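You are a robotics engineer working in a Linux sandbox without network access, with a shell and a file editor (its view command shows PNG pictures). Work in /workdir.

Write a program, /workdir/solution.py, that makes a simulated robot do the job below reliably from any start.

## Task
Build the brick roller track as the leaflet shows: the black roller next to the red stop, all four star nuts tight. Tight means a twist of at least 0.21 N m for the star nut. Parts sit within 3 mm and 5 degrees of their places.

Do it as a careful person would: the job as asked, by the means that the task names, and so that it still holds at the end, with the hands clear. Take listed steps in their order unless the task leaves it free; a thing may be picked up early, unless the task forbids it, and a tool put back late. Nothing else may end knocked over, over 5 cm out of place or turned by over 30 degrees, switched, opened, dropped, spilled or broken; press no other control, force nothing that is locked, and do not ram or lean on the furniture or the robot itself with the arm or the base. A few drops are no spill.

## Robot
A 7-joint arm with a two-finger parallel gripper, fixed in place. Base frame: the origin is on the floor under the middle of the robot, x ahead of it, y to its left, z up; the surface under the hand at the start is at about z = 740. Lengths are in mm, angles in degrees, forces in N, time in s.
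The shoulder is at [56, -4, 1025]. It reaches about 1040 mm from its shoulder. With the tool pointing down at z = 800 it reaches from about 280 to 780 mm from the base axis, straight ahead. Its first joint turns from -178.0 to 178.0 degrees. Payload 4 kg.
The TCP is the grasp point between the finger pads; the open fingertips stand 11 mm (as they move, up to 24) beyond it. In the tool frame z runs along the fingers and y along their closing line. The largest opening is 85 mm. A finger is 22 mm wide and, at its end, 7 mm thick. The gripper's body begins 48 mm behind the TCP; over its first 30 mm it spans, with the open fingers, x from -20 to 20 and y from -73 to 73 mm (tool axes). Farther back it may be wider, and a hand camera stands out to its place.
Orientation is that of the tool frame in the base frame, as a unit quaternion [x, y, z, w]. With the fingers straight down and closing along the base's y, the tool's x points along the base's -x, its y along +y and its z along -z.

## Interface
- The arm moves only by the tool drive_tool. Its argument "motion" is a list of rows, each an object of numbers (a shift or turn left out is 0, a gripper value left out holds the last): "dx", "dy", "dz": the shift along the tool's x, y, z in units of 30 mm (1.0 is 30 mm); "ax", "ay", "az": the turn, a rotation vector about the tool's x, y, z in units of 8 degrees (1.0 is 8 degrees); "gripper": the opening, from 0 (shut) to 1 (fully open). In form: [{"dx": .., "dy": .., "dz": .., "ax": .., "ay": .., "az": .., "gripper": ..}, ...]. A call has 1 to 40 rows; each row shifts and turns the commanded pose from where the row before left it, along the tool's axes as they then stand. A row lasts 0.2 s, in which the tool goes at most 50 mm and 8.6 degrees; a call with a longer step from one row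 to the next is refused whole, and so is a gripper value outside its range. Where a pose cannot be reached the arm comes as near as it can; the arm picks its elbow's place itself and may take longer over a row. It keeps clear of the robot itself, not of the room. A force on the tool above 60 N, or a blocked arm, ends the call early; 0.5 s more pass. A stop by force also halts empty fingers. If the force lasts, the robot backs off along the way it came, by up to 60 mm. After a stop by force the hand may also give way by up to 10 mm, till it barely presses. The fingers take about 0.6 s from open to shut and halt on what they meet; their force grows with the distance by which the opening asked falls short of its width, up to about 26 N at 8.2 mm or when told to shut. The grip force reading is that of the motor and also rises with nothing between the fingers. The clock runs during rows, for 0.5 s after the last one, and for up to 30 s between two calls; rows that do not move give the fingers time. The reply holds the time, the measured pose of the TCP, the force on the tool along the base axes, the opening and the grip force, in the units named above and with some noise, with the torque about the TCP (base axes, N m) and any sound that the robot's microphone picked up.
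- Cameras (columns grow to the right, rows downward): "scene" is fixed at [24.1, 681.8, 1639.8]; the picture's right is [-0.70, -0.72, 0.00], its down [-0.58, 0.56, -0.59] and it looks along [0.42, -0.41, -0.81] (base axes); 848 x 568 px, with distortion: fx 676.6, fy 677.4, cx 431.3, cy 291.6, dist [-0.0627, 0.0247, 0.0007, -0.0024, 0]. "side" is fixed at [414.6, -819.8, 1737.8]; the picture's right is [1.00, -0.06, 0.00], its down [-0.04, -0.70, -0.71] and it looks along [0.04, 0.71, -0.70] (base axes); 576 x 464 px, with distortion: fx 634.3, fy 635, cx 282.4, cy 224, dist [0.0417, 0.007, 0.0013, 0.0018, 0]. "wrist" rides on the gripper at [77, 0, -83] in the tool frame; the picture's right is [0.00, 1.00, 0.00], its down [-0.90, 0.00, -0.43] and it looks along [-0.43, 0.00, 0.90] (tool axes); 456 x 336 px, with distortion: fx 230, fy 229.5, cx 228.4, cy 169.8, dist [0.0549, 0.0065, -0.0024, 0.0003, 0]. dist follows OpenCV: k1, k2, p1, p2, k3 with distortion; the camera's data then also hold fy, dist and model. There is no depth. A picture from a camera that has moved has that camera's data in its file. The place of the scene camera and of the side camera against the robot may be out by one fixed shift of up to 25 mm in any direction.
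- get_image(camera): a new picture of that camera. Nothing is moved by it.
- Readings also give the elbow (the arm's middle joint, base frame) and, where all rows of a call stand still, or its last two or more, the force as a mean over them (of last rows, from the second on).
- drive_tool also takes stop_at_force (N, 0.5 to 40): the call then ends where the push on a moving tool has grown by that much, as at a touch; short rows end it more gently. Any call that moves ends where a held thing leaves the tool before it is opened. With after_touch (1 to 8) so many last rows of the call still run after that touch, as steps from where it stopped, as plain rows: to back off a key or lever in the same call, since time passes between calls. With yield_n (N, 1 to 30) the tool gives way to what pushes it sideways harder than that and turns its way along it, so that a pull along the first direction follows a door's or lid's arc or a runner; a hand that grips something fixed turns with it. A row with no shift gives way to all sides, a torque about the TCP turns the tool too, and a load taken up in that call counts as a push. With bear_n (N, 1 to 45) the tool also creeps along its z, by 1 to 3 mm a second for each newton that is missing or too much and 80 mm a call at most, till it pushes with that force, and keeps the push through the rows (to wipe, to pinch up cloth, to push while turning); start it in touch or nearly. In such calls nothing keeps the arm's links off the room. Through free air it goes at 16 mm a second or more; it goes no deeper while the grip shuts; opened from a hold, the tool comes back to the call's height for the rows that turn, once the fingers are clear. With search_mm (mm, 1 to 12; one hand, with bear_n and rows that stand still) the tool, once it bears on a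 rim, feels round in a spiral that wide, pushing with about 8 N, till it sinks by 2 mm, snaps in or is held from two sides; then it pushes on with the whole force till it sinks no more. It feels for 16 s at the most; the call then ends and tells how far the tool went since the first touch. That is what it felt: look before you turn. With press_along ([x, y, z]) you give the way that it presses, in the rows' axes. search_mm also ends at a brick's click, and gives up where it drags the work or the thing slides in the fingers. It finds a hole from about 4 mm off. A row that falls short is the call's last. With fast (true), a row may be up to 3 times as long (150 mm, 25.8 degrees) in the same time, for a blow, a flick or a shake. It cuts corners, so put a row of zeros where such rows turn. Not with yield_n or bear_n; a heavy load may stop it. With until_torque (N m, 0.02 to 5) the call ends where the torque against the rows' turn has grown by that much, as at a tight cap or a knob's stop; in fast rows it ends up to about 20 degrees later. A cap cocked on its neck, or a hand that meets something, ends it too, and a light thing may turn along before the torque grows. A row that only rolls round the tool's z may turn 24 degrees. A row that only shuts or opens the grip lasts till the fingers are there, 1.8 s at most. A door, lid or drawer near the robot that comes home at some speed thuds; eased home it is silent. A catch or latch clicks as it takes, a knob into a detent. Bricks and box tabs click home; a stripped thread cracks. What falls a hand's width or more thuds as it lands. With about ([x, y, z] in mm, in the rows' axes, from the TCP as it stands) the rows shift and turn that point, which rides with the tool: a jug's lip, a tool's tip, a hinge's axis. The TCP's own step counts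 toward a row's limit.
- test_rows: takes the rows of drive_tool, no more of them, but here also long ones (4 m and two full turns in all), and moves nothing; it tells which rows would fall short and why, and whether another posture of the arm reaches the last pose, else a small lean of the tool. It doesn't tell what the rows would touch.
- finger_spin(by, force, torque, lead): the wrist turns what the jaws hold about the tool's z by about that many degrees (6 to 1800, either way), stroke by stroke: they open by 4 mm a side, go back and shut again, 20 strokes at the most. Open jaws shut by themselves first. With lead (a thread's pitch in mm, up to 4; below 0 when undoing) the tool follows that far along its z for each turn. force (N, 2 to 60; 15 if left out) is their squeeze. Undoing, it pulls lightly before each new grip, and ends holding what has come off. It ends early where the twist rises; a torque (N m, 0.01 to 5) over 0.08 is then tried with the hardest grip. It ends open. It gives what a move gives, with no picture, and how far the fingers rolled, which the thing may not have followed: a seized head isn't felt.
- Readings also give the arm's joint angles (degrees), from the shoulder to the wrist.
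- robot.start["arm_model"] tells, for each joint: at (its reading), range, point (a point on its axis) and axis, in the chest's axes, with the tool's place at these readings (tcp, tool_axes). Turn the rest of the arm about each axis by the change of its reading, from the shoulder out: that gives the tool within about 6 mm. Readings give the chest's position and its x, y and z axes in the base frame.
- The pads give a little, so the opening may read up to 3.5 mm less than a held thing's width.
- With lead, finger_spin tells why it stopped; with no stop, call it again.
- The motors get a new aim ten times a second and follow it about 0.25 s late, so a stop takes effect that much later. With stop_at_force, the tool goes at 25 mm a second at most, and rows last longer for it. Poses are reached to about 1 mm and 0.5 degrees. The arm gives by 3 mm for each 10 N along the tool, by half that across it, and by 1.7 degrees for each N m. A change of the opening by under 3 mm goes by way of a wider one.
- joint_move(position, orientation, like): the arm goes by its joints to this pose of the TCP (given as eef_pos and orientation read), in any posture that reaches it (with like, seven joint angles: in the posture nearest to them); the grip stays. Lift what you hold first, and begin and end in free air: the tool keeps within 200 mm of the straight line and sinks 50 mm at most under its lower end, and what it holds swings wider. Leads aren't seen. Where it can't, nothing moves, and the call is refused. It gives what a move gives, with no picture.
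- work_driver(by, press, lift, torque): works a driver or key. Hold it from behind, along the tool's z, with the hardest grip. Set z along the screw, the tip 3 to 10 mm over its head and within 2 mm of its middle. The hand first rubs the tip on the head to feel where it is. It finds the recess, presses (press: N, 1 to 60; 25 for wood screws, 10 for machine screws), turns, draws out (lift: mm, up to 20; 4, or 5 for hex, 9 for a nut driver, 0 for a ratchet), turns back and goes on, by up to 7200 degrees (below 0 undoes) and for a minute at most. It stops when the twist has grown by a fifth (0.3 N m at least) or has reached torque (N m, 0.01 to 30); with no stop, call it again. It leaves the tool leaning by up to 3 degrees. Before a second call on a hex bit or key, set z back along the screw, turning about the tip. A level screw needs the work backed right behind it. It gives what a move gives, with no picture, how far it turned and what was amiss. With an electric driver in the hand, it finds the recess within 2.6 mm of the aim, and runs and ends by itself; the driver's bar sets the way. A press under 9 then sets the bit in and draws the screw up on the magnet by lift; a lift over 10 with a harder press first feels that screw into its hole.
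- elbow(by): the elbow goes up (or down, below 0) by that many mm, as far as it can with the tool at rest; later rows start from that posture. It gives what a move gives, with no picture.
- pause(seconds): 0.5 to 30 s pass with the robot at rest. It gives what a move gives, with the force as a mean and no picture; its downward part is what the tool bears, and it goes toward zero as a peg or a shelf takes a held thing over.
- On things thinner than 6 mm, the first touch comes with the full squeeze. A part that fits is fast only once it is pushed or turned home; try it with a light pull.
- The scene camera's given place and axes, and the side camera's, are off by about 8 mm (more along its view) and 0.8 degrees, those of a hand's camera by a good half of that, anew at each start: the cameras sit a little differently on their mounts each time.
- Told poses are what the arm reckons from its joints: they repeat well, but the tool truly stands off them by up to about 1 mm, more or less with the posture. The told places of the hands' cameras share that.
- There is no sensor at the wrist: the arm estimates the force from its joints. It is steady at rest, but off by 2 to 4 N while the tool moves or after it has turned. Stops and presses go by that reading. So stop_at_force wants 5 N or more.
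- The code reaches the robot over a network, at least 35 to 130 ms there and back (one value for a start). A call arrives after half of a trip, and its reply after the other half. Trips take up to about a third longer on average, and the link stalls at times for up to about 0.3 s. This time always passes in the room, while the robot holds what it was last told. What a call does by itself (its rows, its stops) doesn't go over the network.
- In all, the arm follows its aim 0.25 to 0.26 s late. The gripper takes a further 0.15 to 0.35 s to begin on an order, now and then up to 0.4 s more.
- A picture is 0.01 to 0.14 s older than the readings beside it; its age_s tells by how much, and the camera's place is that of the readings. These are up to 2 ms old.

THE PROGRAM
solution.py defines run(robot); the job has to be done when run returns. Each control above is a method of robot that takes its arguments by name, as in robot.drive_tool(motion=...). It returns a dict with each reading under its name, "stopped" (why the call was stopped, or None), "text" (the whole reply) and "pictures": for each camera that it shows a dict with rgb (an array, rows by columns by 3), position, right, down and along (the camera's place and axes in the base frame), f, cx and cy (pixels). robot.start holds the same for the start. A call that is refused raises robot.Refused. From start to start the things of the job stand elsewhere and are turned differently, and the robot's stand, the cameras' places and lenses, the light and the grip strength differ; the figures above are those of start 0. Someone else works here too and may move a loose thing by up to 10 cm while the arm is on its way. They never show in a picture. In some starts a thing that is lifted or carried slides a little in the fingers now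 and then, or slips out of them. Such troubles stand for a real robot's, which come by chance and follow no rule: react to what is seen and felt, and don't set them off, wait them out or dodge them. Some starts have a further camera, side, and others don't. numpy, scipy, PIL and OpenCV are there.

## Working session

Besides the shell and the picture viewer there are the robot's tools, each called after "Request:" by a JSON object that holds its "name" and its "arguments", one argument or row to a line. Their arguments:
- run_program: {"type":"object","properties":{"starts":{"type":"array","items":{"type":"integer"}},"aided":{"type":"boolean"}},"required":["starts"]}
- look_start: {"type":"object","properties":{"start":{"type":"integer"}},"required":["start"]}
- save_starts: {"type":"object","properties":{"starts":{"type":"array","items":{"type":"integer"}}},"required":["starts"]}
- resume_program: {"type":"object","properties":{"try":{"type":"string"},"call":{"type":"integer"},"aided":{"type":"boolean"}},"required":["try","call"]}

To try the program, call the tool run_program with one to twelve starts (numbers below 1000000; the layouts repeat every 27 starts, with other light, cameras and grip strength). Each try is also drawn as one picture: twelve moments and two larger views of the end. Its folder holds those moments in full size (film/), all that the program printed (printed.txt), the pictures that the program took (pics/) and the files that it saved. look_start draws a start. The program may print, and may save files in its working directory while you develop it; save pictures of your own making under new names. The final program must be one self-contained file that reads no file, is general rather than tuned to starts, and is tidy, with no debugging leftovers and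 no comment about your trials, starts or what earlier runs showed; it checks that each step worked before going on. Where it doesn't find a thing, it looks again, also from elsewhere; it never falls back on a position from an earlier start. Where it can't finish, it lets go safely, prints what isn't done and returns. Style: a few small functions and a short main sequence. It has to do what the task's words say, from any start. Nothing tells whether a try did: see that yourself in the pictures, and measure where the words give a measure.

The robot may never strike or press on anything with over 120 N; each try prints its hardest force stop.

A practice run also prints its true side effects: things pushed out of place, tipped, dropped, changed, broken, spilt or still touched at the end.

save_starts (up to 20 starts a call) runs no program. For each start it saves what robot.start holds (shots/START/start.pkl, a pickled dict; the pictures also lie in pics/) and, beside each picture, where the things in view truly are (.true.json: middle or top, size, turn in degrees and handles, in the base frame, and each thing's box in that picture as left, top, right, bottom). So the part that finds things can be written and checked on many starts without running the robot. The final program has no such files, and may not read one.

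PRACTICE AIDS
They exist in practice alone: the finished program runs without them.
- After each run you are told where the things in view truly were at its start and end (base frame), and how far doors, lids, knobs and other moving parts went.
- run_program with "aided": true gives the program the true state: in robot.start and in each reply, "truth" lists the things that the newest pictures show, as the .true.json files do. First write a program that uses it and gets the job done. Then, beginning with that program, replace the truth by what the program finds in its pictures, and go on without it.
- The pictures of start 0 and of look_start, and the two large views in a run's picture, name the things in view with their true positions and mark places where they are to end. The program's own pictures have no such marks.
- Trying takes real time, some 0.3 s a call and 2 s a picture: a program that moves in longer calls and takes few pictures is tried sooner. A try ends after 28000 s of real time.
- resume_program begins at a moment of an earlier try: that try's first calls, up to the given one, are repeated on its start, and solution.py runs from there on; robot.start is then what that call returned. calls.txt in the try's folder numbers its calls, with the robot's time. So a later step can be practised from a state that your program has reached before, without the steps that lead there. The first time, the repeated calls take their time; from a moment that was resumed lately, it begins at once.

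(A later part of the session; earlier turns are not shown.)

```bash
cd /workdir/dev; cat ev.sh; ls ../runs | tail -30; for s in 26 1; do echo == $s; sh ev.sh 035_start$s | cut -c1-190 | head -90; done
```

```text
# ev.sh RUN [pattern] : events of a run
grep -E "^DROP|^DRAG|^TIP|^SHIFT|^STEP|^TROUBLE|SIGHT|  lie |^  #" /workdir/runs/$1/log.txt | awk '/^  #/{n=$1;next} /^STEP/{s=$0;f=0;next} {t=$0; sub(/TROUBLE in [a-z_]* /,"T:",t); sub(/ from \[[^]]*\]/,"",t); gsub(/  +/," ",t); gsub(/\[ /,"[",t); if(t!=l&&t!="T:practice drop"){if(!f)print s; f=1; print " "n,substr(t,1,110)}; l=t}'
030_start12
030_start15
030_start16
030_start3
030_start5
030_start6
030_start7
030_start8
030_start9
031_start5
032_start5
033_start17
033_start18
033_start20
033_start21
033_start22
033_start23
033_start24
033_start25
034_start14
034_start17
034_start32
035_start1
035_start13
035_start17
035_start19
035_start2
035_start26
035_start32
035_start4
== 26
STEP 128 roller 1
 #140 DROP roller 1 8 9 [697. 103. 859.]
 #177  SIGHT 27s roller q0.50 [699. 109. 770.] [-0.03 -0. 1. ]
 #192  lie 0.6s roller 5 q0.61 at [698.1 93.9 777.5] up [-0.01 -0. 1. ] yaw -180 err [0.1 -0.1 -0.5]
 #192  SIGHT 28s roller q0.46 [825. 63. 801.] [0. 0. 1.]
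 #201  lie 0.4s roller 3 q0.31 at [830.4 66.7 800.9] up [-0.34 0. 0.94] yaw 91 err [132.4 -27.3 22.9]
 #201  SIGHT 28s roller q0.42 [824. 145. 801.] [-0.34 0. 0.94]
 #210  lie 0.4s roller 3 q0.32 at [832.1 143.5 784.4] up [-0.34 0. 0.94] yaw 84 err [134.1 49.5 6.4]
 #210  SIGHT none more roller
 #210 T:no roller was found
 #249  SIGHT 30s roller q0.72 [698. 93. 776.] [-0.34 0. 0.94]
 #264  lie 0.6s roller 5 q0.65 at [698. 93.7 777.5] up [-0.01 -0. 1. ] yaw -180 err [0. -0.3 -0.5]
 #264  SIGHT 31s roller q0.50 [605. -249. 756.] [-0.03 0. 1. ]
 #279  lie 0.6s roller 5 q0.28 at [606.2 -251. 750.5] up [0.01 0. 1. ] yaw -173 err [51.2 -348. -8.5]
 #279  SIGHT 31s roller q0.46 [827. 65. 802.] [0. 0. 1.]
 #288  lie 0.4s roller 3 q0.36 at [829.3 72.6 801.2] up [-0.19 -0. 0.98] yaw 89 err [131.3 -21.4 23.2]
 #288  SIGHT 32s roller q0.43 [677. 100. 794.] [0. 0. 1.]
 #303  lie 0.7s roller 5 q0.33 at [676.7 94.1 788.4] up [-0.09 -0. 1. ] yaw -1 err [-21.3 0.1 10.4]
 #303 T:no roller was found
 #342  SIGHT 27s roller q0.64 [698. 94. 779.] [-0.23 -0. 0.97]
 #357  lie 0.6s roller 5 q0.58 at [698.1 94. 778.5] up [-0.01 0. 1. ] yaw -180 err [0.1 -0. 0.5]
 #357  SIGHT 28s roller q0.47 [827. 65. 802.] [0. 0. 1.]
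 #366  lie 0.3s roller 3 q0.38 at [833.7 66.7 801.5] up [-0.34 0. 0.94] yaw 87 err [135.7 -27.3 23.5]
 #366  SIGHT 28s roller q0.43 [823. 123. 807.] [-0.14 0. 0.99]
 #375  lie 0.4s roller 3 q0.37 at [829.7 122.1 805.3] up [0.03 -0. 1. ] yaw 90 err [131.7 28.1 27.3]
 #375  SIGHT 29s roller q0.43 [828. 157. 776.] [-0.34 0. 0.94]
 #381  lie 0.3s roller 2 q0.30 at [822.1 163. 751.5] up [0.09 -0. 1. ] yaw -13 err [124.1 69. -26.5]
 #381 T:no roller was found
 #385 T:too many tries
STEP 407 roller 3
 #419 DROP roller 3 5 8 [662. 198. 892.]
 #459  SIGHT 28s roller q0.68 [698. 94. 778.] [-0.19 0. 0.98]
 #474  lie 0.6s roller 5 q0.65 at [698. 93.8 777.9] up [-0. 0. 1.] yaw -180 err [-0. -0.2 -0.1]
 #474  SIGHT 29s roller q0.42 [620. -250. 754.] [-0.02 0. 1. ]
 #489  lie 0.6s roller 5 q0.24 at [620.8 -256.8 751.7] up [0. 0. 1.] yaw -172 err [65.8 -353.8 -7.3]
 #489  SIGHT none more roller
 #507 T:stopped in row 3: the force on the tool passed its limit at 60 N (the readings are from after the stop); the
 #552  SIGHT 30s roller q0.65 [698. 96. 783.] [-0.17 -0. 0.99]
 #567  lie 0.6s roller 5 q0.68 at [698. 94.1 777.1] up [0. 0. 1.] yaw 0 err [0. 0.1 -0.9]
 #567  SIGHT 31s roller q0.50 [605. -248. 758.] [-0.04 0. 1. ]
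 #582  lie 0.5s roller 5 q0.42 at [602.8 -242.3 747.5] up [-0.01 -0. 1. ] yaw 7 err [95.8 25.7 -8.5]
 #582  SIGHT 31s roller q0.41 [826. 123. 803.] [0.02 -0. 1. ]
 #591  lie 0.3s roller 3 q0.36 at [833.4 120.7 787.4] up [-0.32 0. 0.95] yaw -87 err [133.4 -24.3 9.4]
 #591  SIGHT 32s roller q0.41 [827. 65. 802.] [0. 0. 1.]
 #600  lie 0.3s roller 3 q0.38 at [828.9 73.6 804. ] up [-0.14 0. 0.99] yaw 89 err [130.9 -20.4 26. ]
 #600  SIGHT none more roller
 #618 T:stopped in row 3: the arm was blocked (hand on something outside); the commanded pose is now the measured on
 #662  SIGHT 29s roller q0.72 [698. 93. 776.] [0. 0. 1.]
 #677  lie 0.6s roller 5 q0.65 at [698.3 93.8 777. ] up [0. 0. 1.] yaw 0 err [0.3 -0.2 -1. ]
 #677  SIGHT 30s roller q0.47 [827. 64. 802.] [0. 0. 1.]
 #686  lie 0.3s roller 3 q0.34 at [834.2 64.3 810.4] up [-0.14 -0. 0.99] yaw -89 err [136.2 -29.7 32.4]
 #686  SIGHT 30s roller q0.40 [827. 132. 802.] [0. 0. 1.]
 #695  lie 0.3s roller 3 q0.34 at [833.3 125.9 801.4] up [-0.34 0. 0.94] yaw -89 err [133.3 -19.1 23.4]
 #695  SIGHT 31s roller q0.40 [829. 158. 776.] [-0.34 0. 0.94]
 #701  lie 0.2s roller 2 q0.29 at [830.4 157.9 759.7] up [0. 0. 1.] yaw 177 err [130.4 12.9 -18.3]
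 #701  SIGHT none more roller
 #720 T:stopped in row 3: the arm was blocked (hand on something outside); the commanded pose is now the measured on
 #729 T:too many tries
STEP 769 keeper bar 1
 #781 DROP keeper bar 1 13 15 [638. 214. 888.]
 #822  SIGHT 37s keeper bar q0.94 [601. 228. 780.] [0.21 -0.38 0.9 ]
 #837  lie 2.5s keeper bar 5 q0.89 at [601.2 228.4 780. ] up [0.21 -0.38 0.9 ] yaw 64 err [0.2 0.4 -0. ]
 #837  SIGHT 35s roller q0.69 [699. 86. 756.] [0. 0. 1.]
 #849  lie 0.5s roller 4 q0.45 at [702.9 84.9 756.3] up [-0.34 0. 0.94] yaw -171 err [4.9 -9.1 -21.7]
 #849  SIGHT 36s roller q0.67 [698. 93. 776.] [-0.34 0. 0.94]
 #864  lie 0.7s roller 5 q0.63 at [698.2 93.6 777.3] up [-0.01 0. 1. ] yaw -0 err [0.2 -0.4 -0.7]
 #864  SIGHT 37s roller q0.41 [692. 288. 824.] [-0.06 -0. 1. ]
 #879  lie 0.7s roller 5 q0.35 at [695.2 287.5 823.4] up [-0.06 -0. 1. ] yaw -180 err [-5.8 -13.5 45.4]
 #879  SIGHT none more roller
 #884 T:the keeper bar is not where it was seen
 #923  SIGHT 36s roller q0.69 [697. 96. 782.] [-0.08 0. 1. ]
 #938  lie 0.6s roller 5 q0.68 at [697.9 93.7 777.6] up [0. 0. 1.] yaw -0 err [-0.1 -0.3 -0.4]
 #938  SIGHT 36s roller q0.48 [605. -248. 757.] [-0.02 -0. 1. ]
 #953  lie 0.6s roller 5 q0.32 at [606.8 -250.9 750.9] up [-0.01 -0. 1. ] yaw -173 err [-91.2 -344.9 -27.1]
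 #953  SIGHT 37s roller q0.40 [695. 213. 776.] [-0.34 0. 0.94]
 #968  lie 0.6s roller 5 q0.34 at [695.9 217.1 759.5] up [-0.34 0. 0.94] yaw -175 err [-4.1 -32.9 -18.5]
 #968  SIGHT none more roller
 #973 T:the keeper bar is not where it was seen
 #1012  SIGHT 26s roller q0.66 [698. 95. 780.] [-0.11 -0. 0.99]
 #1027  lie 0.5s roller 5 q0.65 at [697.9 93.7 776.3] up [0. 0. 1.] yaw -0 err [-0.1 -0.3 -1.7]
 #1027  SIGHT 26s roller q0.48 [679. 175. 792.] [-0.34 0. 0.94]
 #1042  lie 0.5s roller 5 q0.47 at [679.1 174.3 790.2] up [-0.34 -0. 0.94] yaw 16 err [-13.9 -4.7 7.2]
 #1042  SIGHT 27s roller q0.45 [827. 132. 802.] [0. 0. 1.]
 #1051  lie 0.3s roller 3 q0.36 at [833.7 135.6 802.2] up [-0.34 0. 0.94] yaw -88 err [133.7 -9.4 24.2]
 #1051  SIGHT 27s roller q0.41 [832. 77. 801.] [-0.34 0. 0.94]
 #1060  lie 0.3s roller 3 q0.42 at [836.8 79.3 808.3] up [-0.02 0. 1. ] yaw 90 err [138.8 -14.7 30.3]
 #1060  SIGHT none more roller
 #1065 T:the keeper bar is not where it was seen
 #1069 T:too many tries
== 1
STEP 164 roller 3
 #176 DROP roller 3 6 8 [698. 169. 892.]
 #216  SIGHT 27s roller q0.68 [699. 170. 778.] [0. 0. 1.]
 #231  lie 0.6s roller 5 q0.72 at [699.6 170. 777.9] up [0. 0. 1.] yaw -2 err [-0.4 -0. -0.1]
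 #231  SIGHT 28s roller q0.45 [821. 40. 801.] [0. 0. 1.]
 #240  lie 0.4s roller 3 q0.39 at [824.2 43.3 806.9] up [0.03 0. 1. ] yaw 91 err [126.2 -21.7 28.9]
 #240  SIGHT none more roller
 #307 T:the roller does not go onto its seat
 #351  SIGHT 29s roller q0.75 [570. -372. 795.] [0.18 0. 0.98]
 #366  lie 0.6s roller 5 q0.87 at [565.5 -394.3 756.4] up [0. 0. 1.] yaw 152 err [0.5 0.7 0.4]
 #366  SIGHT 29s roller q0.66 [700. 169. 778.] [0. 0. 1.]
 #381  lie 0.6s roller 5 q0.73 at [699.7 169.2 777.6] up [0. 0. 1.] yaw -1 err [-0.3 0.2 -0.4]
 #381  SIGHT 30s roller q0.44 [680. 76. 804.] [-0.01 0. 1. ]
 #396  lie 0.6s roller 5 q0.37 at [674.9 65.8 779. ] up [-0.03 0. 1. ] yaw -2 err [-23.1 0.8 1. ]
 #396  SIGHT 31s roller q0.43 [711. -132. 756.] [0. 0. 1.]
 #411  lie 0.6s roller 5 q0.24 at [711.9 -132.2 754.4] up [0. 0. 1.] yaw 174 err [13.9 -197.2 -23.6]
 #479 T:the roller does not go onto its seat
 #523  SIGHT 28s roller q0.72 [700. 169. 779.] [0. 0. 1.]
 #538  lie 0.6s roller 5 q0.73 at [700.9 169.3 778.4] up [0. 0. 1.] yaw -1 err [-0.1 0.3 0.4]
 #538  SIGHT 29s roller q0.52 [819. 51. 801.] [-0.34 0. 0.94]
 #547  lie 0.4s roller 3 q0.41 at [827.8 50.3 782.4] up [-0.02 -0. 1. ] yaw 91 err [129.8 -14.7 4.4]
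 #547  SIGHT 29s roller q0.44 [680. 77. 806.] [0. 0. 1.]
 #562  lie 0.6s roller 5 q0.26 at [677.9 66.3 796. ] up [-0.22 0. 0.98] yaw -2 err [-20.1 1.3 18. ]
 #562  SIGHT 30s roller q0.41 [823. 263. 790.] [-0.1 0. 1. ]
 #568  lie 0.2s roller 2 q0.29 at [824.9 270.9 796.6] up [-0.72 0. 0.69] yaw 67 err [123.9 101.9 18.6]
 #637 T:the roller does not go onto its seat
 #646 T:too many tries
STEP 646 roller 4
 #658 DROP roller 4 10 11 [699. 224. 859.]
 #698  SIGHT 28s roller q0.68 [701. 221. 778.] [0. 0. 1.]
 #713  lie 0.6s roller 5 q0.76 at [701.3 221.1 778. ] up [0. 0. 1.] yaw -1 err [0.3 0.1 -0. ]
 #713  SIGHT 29s roller q0.46 [701. 196. 783.] [-0.05 -0. 1. ]
 #728  lie 0.6s roller 5 q0.52 at [700.5 199.6 781.4] up [0. 0. 1.] yaw -1 err [-0.5 -21.4 3.4]
 #728  SIGHT 30s roller q0.43 [680. 77. 805.] [0.02 0. 1. ]
 #743  lie 0.6s roller 5 q0.24 at [683.9 70.3 805.9] up [0.02 -0. 1. ] yaw -8 err [-14.1 5.3 27.9]
 #743  SIGHT none more roller
 #811 T:the roller does not go onto its seat
 #855  SIGHT 35s roller q0.72 [699. 169. 777.] [0. 0. 1.]
 #870  lie 0.7s roller 5 q0.79 at [699.1 169.2 777.9] up [0. 0. 1.] yaw 178 err [0.1 0.2 -0.1]
 #870  SIGHT 36s roller q0.68 [702. 222. 778.] [0. 0. 1.]
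 #885  lie 0.7s roller 5 q0.78 at [701.3 221.4 778. ] up [0. 0. 1.] yaw -1 err [-0.7 0.4 -0. ]
 #885  SIGHT 36s roller q0.63 [700. 200. 781.] [-0.04 0. 1. ]
 #900  lie 0.7s roller 5 q0.52 at [700.3 199.6 780.6] up [0. 0. 1.] yaw 179 err [-1.7 -21.4 2.6]
 #900  SIGHT 37s roller q0.48 [820. 37. 801.] [-0.34 0. 0.94]
 #909  lie 0.4s roller 3 q0.44 at [831.9 39.5 765.8] up [-0.17 0. 0.99] yaw 90 err [133.9 -25.5 -12.2]
 #909  SIGHT 38s roller q0.48 [712. -132. 755.] [0. 0. 1.]
 #924  lie 0.7s roller 5 q0.23 at [712.7 -132.4 747.4] up [-0. 0. 1.] yaw 174 err [14.7 -197.4 -30.6]
 #924  SIGHT 39s roller q0.43 [823. 84. 801.] [0.02 -0. 1. ]
 #933  lie 0.4s roller 3 q0.43 at [830.9 82.5 803.1] up [0.03 0. 1. ] yaw 91 err [132.9 17.5 25.1]
 #933 T:no roller was found
 #973  SIGHT 36s roller q0.95 [567. -395. 756.] [0. 0. 1.]
 #988  lie 0.7s roller 5 q0.89 at [566.9 -395.4 756. ] up [0. 0. 1.] yaw 152 err [-0.1 0.6 -0. ]
 #988  SIGHT 37s roller q0.66 [702. 222. 776.] [0. 0. 1.]
 #1003  lie 0.6s roller 5 q0.76 at [701.3 221.4 777.7] up [0. 0. 1.] yaw 178 err [-0.7 0.4 -0.3]
 #1003  SIGHT 38s roller q0.62 [701. 200. 783.] [0.01 -0. 1. ]
 #1018  lie 0.7s roller 5 q0.52 at [700.6 199.7 782.6] up [0.01 0. 1. ] yaw -1 err [-1.4 -21.3 4.6]
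 #1018  SIGHT 39s roller q0.52 [819. 49. 800.] [-0.34 0. 0.94]
 #1027  lie 0.4s roller 3 q0.41 at [832.9 52.4 758.4] up [-0.04 -0. 1. ] yaw -88 err [134.9 -12.6 -19.6]
 #1027  SIGHT 39s roller q0.42 [680. 76. 803.] [0.03 -0. 1. ]
 #1042  lie 0.6s roller 5 q0.23 at [679.4 71.9 801.1] up [-0.34 0. 0.94] yaw 169 err [-18.6 6.9 23.1]
 #1042  SIGHT 40s roller q0.41 [824. 263. 796.] [-0.03 0. 1. ]
 #1048  lie 0.3s roller 2 q0.25 at [821.3 261.7 794.5] up [-0.34 0. 0.94] yaw -115 err [119.3 40.7 16.5]
 #1116 T:the roller does not go onto its seat
 #1125 T:too many tries
STEP 1145 keeper bar 1
 #1157 DROP keeper bar 1 14 15 [640. 163. 888.]
 #1198  SIGHT 29s keeper bar q0.78 [639. 175. 794.] [0. 1. 0.]
 #1213  lie 1.6s keeper bar 5 q0.70 at [638.6 174.4 793.4] up [0. 1. 0.] yaw -91 err [-0.4 3.4 0.4]
 #1213  SIGHT 27s roller q0.77 [701. 222. 776.] [0. 0. 1.]
 #1228  lie 0.5s roller 5 q0.79 at [700.2 220.9 777.6] up [0. 0. 1.] yaw 178 err [0.2 -0.1 -0.4]
 #1228  SIGHT 27s roller q0.76 [699. 169. 777.] [0. 0. 1.]
 #1243  lie 0.6s roller 5 q0.78 at [699.2 169.3 777.3] up [0. 0. 1.] yaw -1 err [0.2 0.3 -0.7]
 #1243  SIGHT 28s roller q0.63 [700. 200. 782.] [-0.01 -0. 1. ]
 #1258  lie 0.5s roller 5 q0.54 at [695.8 199.6 781.8] up [0. 0. 1.] yaw 179 err [-4.2 -21.4 3.8]
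 #1258  SIGHT 29s roller q0.46 [681. 191. 823.] [0.01 0. 1. ]
 #1273  lie 0.5s roller 5 q0.30 at [683.5 188.9 822.8] up [-0.34 0. 0.94] yaw 176 err [-15.5 19.9 44.8]
 #1273  SIGHT 29s roller q0.41 [821. 32. 801.] [0. 0. 1.]
 #1282  lie 0.3s roller 3 q0.43 at [829.2 28.4 801.4] up [0. 0. 1.] yaw 91 err [131.2 -36.6 23.4]
STEP 1283 keeper bar 2
 #1295 DROP keeper bar 2 6 15 [662. -22. 888.]
 #1335  SIGHT 30s keeper bar q0.94 [680. -45. 746.] [0. 0.09 1. ]
 #1350  lie 1.8s keeper bar 5 q0.98 at [679.2 -45.4 745.3] up [0. 0.09 1. ] yaw 20 err [-0.8 0.6 0.3]
 #1350  SIGHT 24s roller q0.54 [697. 250. 791.] [0.02 0. 1. ]
 #1365  lie 0.5s roller 5 q0.48 at [704.6 253.3 774.8] up [-0.09 0. 1. ] yaw 178 err [0.6 -19.7 -3.2]
 #1365  SIGHT 25s roller q0.49 [824. 86. 801.] [0. 0. 1.]
 #1374  lie 0.3s roller 3 q0.35 at [825.1 85.1 805.9] up [0.01 0. 1. ] yaw -89 err [127.1 20.1 27.9]
 #1374  SIGHT 25s roller q0.41 [638. 89. 811.] [-0.08 -0. 1. ]
 #1389  lie 0.5s roller 5 q0.48 at [634.6 88.6 795.9] up [-0.04 0. 1. ] yaw 89 err [-63.4 23.6 17.9]
 #1389  SIGHT none more roller
STEP 1432 spacer 2
```

```bash
cd /workdir/dev; sh ev.sh 035_start1 | cut -c1-190 | tail -n +91 | grep -v "roller" | head -50; for s in 2 4; do echo == $s; sh ev.sh 035_start$s | cut -c1-190 | awk '/SIGHT.*roller/{next} /lie.*roller/{ if ($0 !~ /q0\.[5-9]/) next} {print}' | head -90; done
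```

```text
 #1436 T:the spacer is not where it was seen
 #1514  SIGHT 13s spacer q0.89 [789. 372. 749.] [0. 0. 1.]
 #1517  lie 0.3s spacer 1 q0.91 at [789.9 369. 749.1] up [0.03 -0.16 0.99] yaw 46 err [0.9 -1. -0.9]
STEP 1558 spacer 4
 #1570 DROP spacer 4 9 13 [682. -68. 887.]
 #1664  SIGHT 15s spacer q0.67 [684. -57. 749.] [0. 1. 0.]
 #1676  lie 1.2s spacer 4 q0.72 at [683.7 -53. 749. ] up [0. 1. 0.] yaw -179 err [46.7 -89. -59. ]
 #1676 SHIFT_TO spacer [684. -53. 749.] up [0. 1. 0.] -> (array([506., -268., 752.]), array([0. , 0.34, 0.94]))
 #1703  lie 0.8s spacer 3 q0.93 at [503.6 -269.3 750.1] up [0. 0. 1.] yaw 163 err [-133.4 -305.3 -57.9]
STEP 1767 star nut 1
 #1779 DROP star nut 1 6 11 [608. -132. 889.]
 #1894  SIGHT 61s star nut q0.59 [650. 151. 807.] [-0.08 1. 0.03]
 #1909  lie 2.4s star nut 5 q0.70 at [649.6 159.9 807.6] up [0.08 1. 0.05] yaw -92 err []
 #1909  SIGHT 64s star nut q0.57 [930. 661. 754.] [0. 0.87 0.49]
 #1909  SIGHT 64s star nut q0.56 [666. 243. 779.] [-0.06 0.86 0.5 ]
 #1921  lie 2.4s star nut 4 q0.44 at [663.9 249.5 775.2] up [0. -0. -1.] yaw -92 err []
 #1921  SIGHT 66s star nut q0.56 [837. 532. 776.] [0.07 0.9 -0.43]
STEP 1945 star nut 2
 #1957 DROP star nut 2 8 13 [794. 398. 886.]
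 #2067  SIGHT 63s star nut q0.84 [661. 370. 752.] [-0.08 0.7 0.71]
 #2073  lie 1.1s star nut 2 q0.82 at [661.5 369.8 752.6] up [-0.08 0.7 0.71] yaw 67 err []
 #2073  SIGHT 64s star nut q0.58 [668. 327. 764.] [0.09 0.85 -0.52]
 #2082  lie 1.5s star nut 3 q0.37 at [670. 332.5 760.8] up [0. 1. 0.] yaw 175 err []
 #2082  SIGHT 65s star nut q0.54 [677. 244. 774.] [0. 0.87 0.49]
 #2091  lie 1.5s star nut 3 q0.41 at [675.6 248.2 776.6] up [0. 1. 0.] yaw -3 err []
 #2091  SIGHT 67s star nut q0.53 [738. 247. 758.] [0.16 0.97 -0.2 ]
 #2103  lie 1.7s star nut 4 q0.51 at [743.5 244.5 729.1] up [-0.23 0.88 -0.43] yaw 117 err []
 #2103  SIGHT 69s star nut q0.51 [664. 199. 794.] [0. -0. -1.]
 #2118  lie 2.2s star nut 5 q0.45 at [663.6 200. 801.2] up [0. 1. 0.] yaw 171 err []
STEP 2161 star nut 4
 #2161 T:no star nut was found
 #2275  SIGHT 49s star nut q0.59 [665. 327. 763.] [-0.84 0.2 -0.5 ]
 #2281  lie 1.0s star nut 2 q0.53 at [651.1 335.5 784.9] up [0.27 0.96 -0.07] yaw -3 err []
 #2281  SIGHT 50s star nut q0.57 [665. 147. 794.] [-0. 0.97 0.23]
 #2296  lie 2.4s star nut 5 q0.44 at [664.1 145. 788.4] up [0. -0. -1.] yaw 87 err []
 #2296  SIGHT 53s star nut q0.54 [654. 237. 807.] [-0.1 0.92 0.38]
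 #2311  lie 2.4s star nut 5 q0.65 at [647.6 236. 787.7] up [-0.11 0.95 0.28] yaw -95 err []
 #2311  SIGHT 55s star nut q0.51 [748. 255. 757.] [-0.21 0.97 -0.08]
 #2311 T:no star nut was found
 #2419  SIGHT 50s star nut q0.67 [817. 282. 786.] [-0.83 -0.26 -0.49]
 #2422  lie 0.6s star nut 1 q0.66 at [809.3 289.1 790. ] up [0.05 0.99 0.1 ] yaw 90 err []
 #2422  SIGHT 50s star nut q0.60 [727. 143. 776.] [0. 1. 0.]
 #2437  lie 2.4s star nut 5 q0.42 at [733.2 144.7 776.2] up [0. 1. 0.] yaw 51 err []
 #2437  SIGHT 53s star nut q0.58 [667. 243. 779.] [-0.14 0.86 0.5 ]
 #2446  lie 1.5s star nut 3 q0.42 at [659.8 245.2 781.1] up [0. 1. 0.] yaw -92 err []
 #2446  SIGHT 54s star nut q0.57 [745. 326. 761.] [-0.56 0.6 -0.57]
 #2446 T:no star nut was found
 #2554  SIGHT 49s star nut q0.63 [670. 327. 764.] [0.02 0.87 -0.49]
 #2557  lie 0.6s star nut 1 q0.52 at [655.9 336. 761.7] up [0. 1. 0.] yaw -1 err []
 #2557 DRAG star nut [656. 336. 762.] up [0. 1. 0.] -> [-80. 0. 0.]
== 2
STEP 130 roller 1
 #142 DROP roller 1 5 9 [539. 162. 895.]
 #197  lie 0.6s roller 5 q0.74 at [561.2 143.8 792.2] up [-0.62 -0. 0.78] yaw -16 err [1.2 -0.2 0.2]
STEP 218 roller 2
 #230 DROP roller 2 6 8 [595. 148. 892.]
 #285  lie 0.6s roller 5 q0.64 at [598.4 146.4 776.7] up [0. 0. 1.] yaw 0 err [0.4 -0.6 -1.3]
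 #368 T:the roller does not go onto its seat
 #428  lie 0.6s roller 5 q0.87 at [467.8 -322.4 756.1] up [0. 0. 1.] yaw 32 err [0.8 -1.4 0.1]
 #502 T:the roller does not go onto its seat
 #562  lie 0.6s roller 5 q0.67 at [456.3 200.6 758.3] up [-0.01 0. 1. ] yaw 0 err [1.3 -0.4 -0.7]
 #634 T:the roller does not go onto its seat
 #643 T:too many tries
STEP 663 roller 4
 #675 DROP roller 4 4 8 [526. 226. 892.]
 #729  lie 0.7s roller 5 q0.74 at [489.6 226.9 780.6] up [0.56 -0. 0.83] yaw 5 err [0.6 -0.1 -1.4]
STEP 813 spacer 1
 #825 DROP spacer 1 5 9 [523. -60. 888.]
 #880  SIGHT 15s spacer q0.90 [526. -61. 750.] [0. 0. 1.]
 #886  lie 0.9s spacer 2 q0.89 at [525.3 -61.1 750.3] up [0. 0. 1.] yaw 1 err [0.3 -1.1 0.3]
STEP 907 spacer 2
 #919 DROP spacer 2 11 14 [620. 340. 887.]
 #974  lie 0.6s roller 5 q0.66 at [596.4 146.4 777.2] up [0. 0. 1.] yaw -0 err [0.4 -0.6 -0.8]
 #1019  SIGHT 11s spacer q0.48 [616. 246. 797.] [-0.02 0.96 -0.3 ]
 #1034  lie 1.4s spacer 5 q0.41 at [613.9 248.7 794.1] up [0. 1. 0.] yaw 175 err [-8.1 -89.3 36.1]
 #1034  SIGHT none more spacer
STEP 1055 spacer 3
 #1059 T:no clear way for the hand
 #1096  SIGHT 11s spacer q0.49 [584. 246. 800.] [-0.01 0.99 0.11]
 #1111  lie 1.5s spacer 5 q0.44 at [577.8 248.8 780.1] up [-0.03 1. 0.02] yaw 172 err [-44.2 -89.2 22.1]
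 #1111  SIGHT 13s spacer q0.48 [639. 140. 769.] [0. 1. 0.]
 #1123  lie 1.3s spacer 4 q0.42 at [638.5 142.5 768.2] up [0. 1. 0.] yaw 1 err [103.5 77.5 -39.8]
 #1123  SIGHT none more spacer
 #1140 DROP spacer 3 8 11 [536. 275. 913.]
 #1196  lie 0.5s roller 5 q0.69 at [596.5 146.3 777.1] up [0. 0. 1.] yaw -0 err [0.5 -0.7 -0.9]
 #1196  SIGHT 8s spacer q0.62 [425. 269. 757.] [-0.02 0.93 0.36]
 #1202  lie 0.6s spacer 2 q0.66 at [424.5 269.7 755. ] up [-0.15 0.98 0.15] yaw -89 err [-197.5 -68.3 -3. ]
 #1202  SIGHT none more spacer
 #1202 SHIFT_TO spacer [424. 270. 755.] up [-0.15 0.98 0.15] -> (array([470., -320., 752.]), array([0. , 0.2 , 0.98])
 #1205 T:the spacer is not where it was seen
 #1246  SIGHT none more spacer
 #1246 SHIFT_TO spacer [424. 270. 755.] up [-0.15 0.98 0.15] -> (array([421., 374., 752.]), array([0. , 0.2 , 0.98]))
 #1250 T:the spacer is not where it was seen
 #1254 T:too many tries
STEP 1254 spacer 4
 #1254 SHIFT_TO spacer [424. 270. 755.] up [-0.15 0.98 0.15] -> (array([428., -368., 752.]), array([0. , 0.2 , 0.98])
 #1256 T:the spacer is not where it was seen
 #1312  lie 0.5s roller 5 q0.68 at [596.6 146.4 777.2] up [0. 0. 1.] yaw -0 err [0.6 -0.6 -0.8]
 #1327  lie 0.5s roller 5 q0.53 at [598.2 122.8 788.4] up [0.04 0. 1. ] yaw -179 err [2.2 -24.2 10.4]
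 #1342  SIGHT 10s spacer q0.55 [586. 246. 799.] [0.02 0.99 0.15]
 #1357  lie 1.4s spacer 5 q0.40 at [574.4 248.4 778. ] up [0.01 0.98 0.19] yaw 171 err [-47.6 -89.6 20. ]
 #1357  SIGHT none more spacer
 #1357 SHIFT_TO spacer [424. 270. 755.] up [-0.15 0.98 0.15] -> (array([428., -368., 752.]), array([0. , 0.2 , 0.98])
 #1360 T:the spacer is not where it was seen
 #1416  lie 0.6s roller 5 q0.69 at [596.5 146.3 776.5] up [0. 0. 1.] yaw -0 err [0.5 -0.7 -1.5]
 #1416  SIGHT none more spacer
 #1416 SHIFT_TO spacer [424. 270. 755.] up [-0.15 0.98 0.15] -> (array([470., -320., 752.]), array([0. , 0.2 , 0.98])
 #1419 T:the spacer is not where it was seen
 #1505  lie 0.5s roller 5 q0.71 at [599.6 302.9 777.3] up [-0.01 -0. 1. ] yaw 179 err [0.6 -0.1 -0.7]
 #1505  SIGHT none more spacer
 #1505 SHIFT_TO spacer [424. 270. 755.] up [-0.15 0.98 0.15] -> (array([399., -339., 752.]), array([0. , 0.2 , 0.98])
 #1508 T:the spacer is not where it was seen
 #1512 T:too many tries
STEP 1512 guide rail 1
 #1524 DROP guide rail 1 13 20 [655. 344. 927.]
 #1564  SIGHT 26s guide rail q0.88 [607. 399. 778.] [-0.21 0.02 0.98]
 #1579  lie 1.9s guide rail 5 q0.90 at [607.4 398.3 779.1] up [-0.21 0.02 0.98] yaw 64 err [0.4 0.3 0.1]
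 #1594  lie 0.6s roller 5 q0.71 at [596.5 146.4 777.7] up [0. 0. 1.] yaw -0 err [0.5 -0.6 -0.3]
 #1594  SIGHT none more spacer
STEP 1625 guide rail 2
 #1637 DROP guide rail 2 10 14 [624. 107. 887.]
 #1678  SIGHT 17s guide rail q0.73 [632. 120. 816.] [-0.14 -0.2 0.97]
 #1693  lie 2.0s guide rail 5 q0.74 at [632.2 120.2 815.2] up [-0.14 -0.2 0.97] yaw 50 err [1.2 -0.8 0.2]
 #1708  lie 0.5s roller 5 q0.52 at [606.3 177.4 776.3] up [-0.05 -0. 1. ] yaw 179 err [8.3 -21.6 -1.7]
 #1738  lie 0.5s roller 5 q0.73 at [599.6 302.9 777.7] up [0.01 0. 1. ] yaw -0 err [0.6 -0.1 -0.3]
 #1753  SIGHT 11s spacer q0.51 [585. 247. 797.] [0.08 0.96 0.27]
 #1768  lie 1.3s spacer 5 q0.44 at [577. 249.2 794. ] up [0. 1. 0.] yaw -8 err [-45. -88.8 36. ]
 #1768  SIGHT none more spacer
 #1773 T:the guide rail is not where it was seen
 #1827  lie 0.6s roller 5 q0.76 at [596.8 146.1 776.6] up [0. 0. 1.] yaw -1 err [0.8 -0.9 -1.4]
 #1857  SIGHT none more spacer
 #1862 T:the guide rail is not where it was seen
 #1916  lie 0.4s roller 5 q0.52 at [605.5 177.5 776.5] up [-0.06 0. 1. ] yaw 179 err [7.5 -21.5 -1.5]
 #1931  SIGHT 8s spacer q0.52 [585. 246. 801.] [-0.04 0.96 -0.27]
 #1946  lie 1.2s spacer 5 q0.43 at [582.1 248.5 798. ] up [0. 1. 0.] yaw -175 err [-39.9 -89.5 40. ]
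 #1946  SIGHT none more spacer
 #1951 T:the guide rail is not where it was seen
 #1955 T:too many tries
== 4
STEP 153 roller 1
 #165 DROP roller 1 5 9 [542. 109. 897.]
 #220  lie 0.6s roller 5 q0.77 at [540.3 89. 802.1] up [0. 0. 1.] yaw -0 err [0.3 -0. 0.1]
STEP 262 roller 3
 #274 DROP roller 3 6 8 [600. 142. 892.]
 #329  lie 0.6s roller 5 q0.74 at [602.6 141.1 777.5] up [0. 0. 1.] yaw -179 err [-0.4 0.1 -0.5]
 #344  lie 0.6s roller 5 q0.58 at [601.6 121.2 783.8] up [0. 0. 1.] yaw -180 err [-1.4 -19.8 5.8]
 #423 T:the roller does not go onto its seat
 #482  lie 0.6s roller 5 q0.78 at [600.6 141. 776.9] up [0. 0. 1.] yaw 0 err [0.6 0. -1.1]
 #497  lie 0.6s roller 5 q0.54 at [601.7 119.8 784.7] up [0. 0. 1.] yaw 0 err [1.7 -21.2 6.7]
 #558 T:the roller does not go down
 #611  lie 0.6s roller 5 q0.78 at [599.9 141.1 777. ] up [0. 0. 1.] yaw 0 err [-0.1 0.1 -1. ]
 #626  lie 0.6s roller 5 q0.56 at [601.2 172.8 782.6] up [0.01 -0. 1. ] yaw 180 err [-0.8 -20.2 4.6]
 #641  lie 0.6s roller 5 q0.66 at [601.9 193.5 777.1] up [0. 0. 1.] yaw 0 err [-0.1 0.5 -0.9]
 #719 T:the roller does not go onto its seat
 #728 T:too many tries
STEP 728 roller 4
 #800 T:the roller does not go onto its seat
 #859  lie 0.7s roller 5 q0.81 at [428.8 -371.5 755.5] up [0. 0. 1.] yaw 85 err [0.8 0.5 -0.5]
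 #874  lie 0.7s roller 5 q0.75 at [602.2 193.9 778.5] up [0. 0. 1.] yaw 1 err [0.2 -0.1 0.5]
 #922 T:the roller does not go down
 #975  lie 0.7s roller 5 q0.68 at [598.5 194.2 809.4] up [0. 0. 1.] yaw 0 err [-0.5 0.2 0.4]
 #990  lie 0.6s roller 5 q0.60 at [599.3 121.7 783.4] up [0. 0. 1.] yaw -179 err [0.3 -20.3 5.4]
 #990 T:no roller was found
 #1045  lie 0.7s roller 5 q0.66 at [598.6 194.1 809.3] up [0.01 -0. 1. ] yaw -180 err [-0.4 0.1 0.3]
 #1093 T:no roller was found
 #1097 T:too many tries
STEP 1097 roller 5
 #1097 T:no roller was found
 #1150  lie 0.6s roller 5 q0.64 at [598.9 193.9 809.9] up [0. 0. 1.] yaw 0 err [-0.1 -0.1 0.9]
 #1174 T:no roller was found
 #1258 T:no roller was found
 #1313  lie 0.5s roller 5 q0.64 at [598.5 194.1 809.6] up [0.01 -0. 1. ] yaw 0 err [-0.5 0.1 0.6]
 #1337 T:no roller was found
 #1341 T:too many tries
STEP 1341 keeper bar 1
 #1353 DROP keeper bar 1 12 15 [540. 97. 887.]
 #1394  SIGHT 32s keeper bar q0.77 [469. 106. 751.] [0.01 1. -0.08]
 #1409  lie 1.6s keeper bar 5 q0.83 at [468.7 107.5 753.5] up [0. 1. 0.] yaw 86 err [0.7 1.5 3.5]
 #1424  lie 0.5s roller 5 q0.73 at [601.5 246.2 777.2] up [0. 0. 1.] yaw 0 err [-0.5 0.2 -0.8]
 #1439  lie 0.5s roller 5 q0.55 at [599.2 121.7 783.9] up [0. 0. 1.] yaw 0 err [0.2 -20.3 5.9]
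 #1448 TIP keeper bar [469. 108. 754.]
 #1472  lie 1.6s keeper bar 5 q0.84 at [462.6 108.9 754.2] up [0. 1. 0.] yaw 84 err [0.6 1.9 4.2]
 #1472 TIP keeper bar [463. 109. 754.]
 #1496  lie 1.7s keeper bar 5 q0.84 at [460.1 108.1 753.3] up [0. 1. 0.] yaw 83 err [1.1 1.1 3.3]
 #1496 TIP keeper bar [460. 108. 753.]
 #1520  lie 2.0s keeper bar 5 q0.84 at [456.4 109.2 753.6] up [0. 1. 0.] yaw 83 err [0.4 1.2 3.6]
 #1520 TIP keeper bar [456. 109. 754.]
 #1544  lie 1.8s keeper bar 5 q0.80 at [460.4 107.8 753.3] up [0. 1. 0.] yaw 84 err [0.4 0.8 3.3]
 #1544 TIP keeper bar [460. 108. 753.]
 #1568  lie 1.8s keeper bar 5 q0.84 at [455.5 108.7 752.7] up [0. 1. 0.] yaw 82 err [0.5 1.7 2.7]
 #1568 TIP keeper bar [456. 109. 753.]
 #1592  lie 2.0s keeper bar 5 q0.81 at [460.4 108.4 753.6] up [0. 1. 0.] yaw 83 err [0.4 1.4 3.6]
 #1592 TIP keeper bar [460. 108. 754.]
 #1616  lie 1.8s keeper bar 5 q0.84 at [456. 109.6 754.1] up [0. 1. 0.] yaw 82 err [1. 1.6 4.1]
 #1616 TIP keeper bar [456. 110. 754.]
 #1640  lie 1.9s keeper bar 5 q0.96 at [470.8 105.7 747.9] up [0. 0. 1.] yaw 83 err [0.8 0.7 0.9]
STEP 1708 spacer 2
 #1720 DROP spacer 2 12 14 [640. 296. 888.]
 #1775  lie 0.5s roller 5 q0.58 at [596.9 173.3 784.6] up [0. 0. 1.] yaw 180 err [-2.1 -20.7 6.6]
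 #1790  lie 0.5s roller 5 q0.52 at [598.7 225.1 788.9] up [0. 0. 1.] yaw -0 err [-3.3 -20.9 10.9]
 #1805  lie 0.5s roller 5 q0.55 at [580. 141.9 777.4] up [0. 0. 1.] yaw 0 err [-19. -0.1 -0.6]
 #1805  SIGHT 15s spacer q0.52 [650. 143. 768.] [0. 1. 0.]
 #1820  lie 1.3s spacer 5 q0.46 at [667.3 140. 786.8] up [-0.05 0.99 -0.16] yaw -84 err [26.3 -156. 28.8]
 #1820  SIGHT 16s spacer q0.51 [562. 243. 790.] [-0.62 0.78 -0.04]
 #1835  lie 1.3s spacer 5 q0.47 at [560.7 242.6 788.8] up [0. 1. 0.] yaw 2 err [-80.3 -53.4 30.8]
 #1835  SIGHT none more spacer
STEP 1856 spacer 3
 #1868 DROP spacer 3 6 16 [625. -95. 888.]
 #1924  lie 0.5s roller 5 q0.56 at [596.7 173.5 782.9] up [-0.02 -0. 1. ] yaw 180 err [-2.3 -20.5 4.9]
 #1939  lie 0.5s roller 5 q0.74 at [601.8 246.2 779.5] up [0. 0. 1.] yaw 1 err [-0.2 0.2 1.5]
 #1954  lie 0.6s roller 5 q0.56 at [600.8 225.4 786. ] up [0. 0. 1.] yaw -0 err [-1.2 -20.6 8. ]
 #1993  SIGHT 16s spacer q0.92 [628. -96. 750.] [0. 0. 1.]
 #2005  lie 1.1s spacer 4 q0.92 at [628.3 -95.9 750.1] up [0. 0. 1.] yaw 38 err [0.3 0.1 0.1]
 #2005  SIGHT 17s spacer q0.55 [644. 140. 782.] [0. 1. -0.02]
 #2020  lie 1.3s spacer 5 q0.47 at [640.6 142. 781.8] up [0. 1. 0.] yaw 91 err [-22.4 -135. -26.2]
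 #2020  SIGHT 19s spacer q0.54 [604. 39. 800.] [0.22 0.84 -0.49]
 #2035  lie 1.4s spacer 5 q0.28 at [599.5 37.2 795.8] up [0. 1. 0.] yaw -85 err [-28.5 133.2 45.8]
 #2035  SIGHT 20s spacer q0.49 [562. 244. 786.] [0.69 0.72 -0.01]
 #2050  lie 1.3s spacer 5 q0.49 at [561.8 245.2 785.4] up [0. 1. 0.] yaw 90 err [-79.2 -50.8 27.4]
 #2050  SIGHT none more spacer
STEP 2071 spacer 4
 #2071 T:no spacer was found
 #2125  lie 0.5s roller 5 q0.52 at [596.7 174. 780.6] up [0. 0. 1.] yaw -180 err [-2.3 -20. 2.6]
 #2164  SIGHT 13s spacer q0.54 [650. 143. 768.] [0. 1. 0.]
 #2179  lie 1.3s spacer 5 q0.31 at [640. 140.4 768.3] up [0. 1. 0.] yaw 3 err [-23. -136.6 -39.7]
 #2179  SIGHT 15s spacer q0.52 [644. 196. 776.] [-0.01 0.89 -0.45]
 #2194  lie 1.3s spacer 5 q0.40 at [638.6 193.6 784.2] up [-0.63 0.77 0.11] yaw -92 err [-24.4 -83.4 -23.8]
 #2194  SIGHT 16s spacer q0.46 [563. 244. 786.] [0.57 0.81 -0.13]
 #2209  lie 1.2s spacer 5 q0.52 at [562.6 245.5 785.9] up [0.57 0.81 -0.13] yaw -96 err [24.6 -30.5 -22.1]
```

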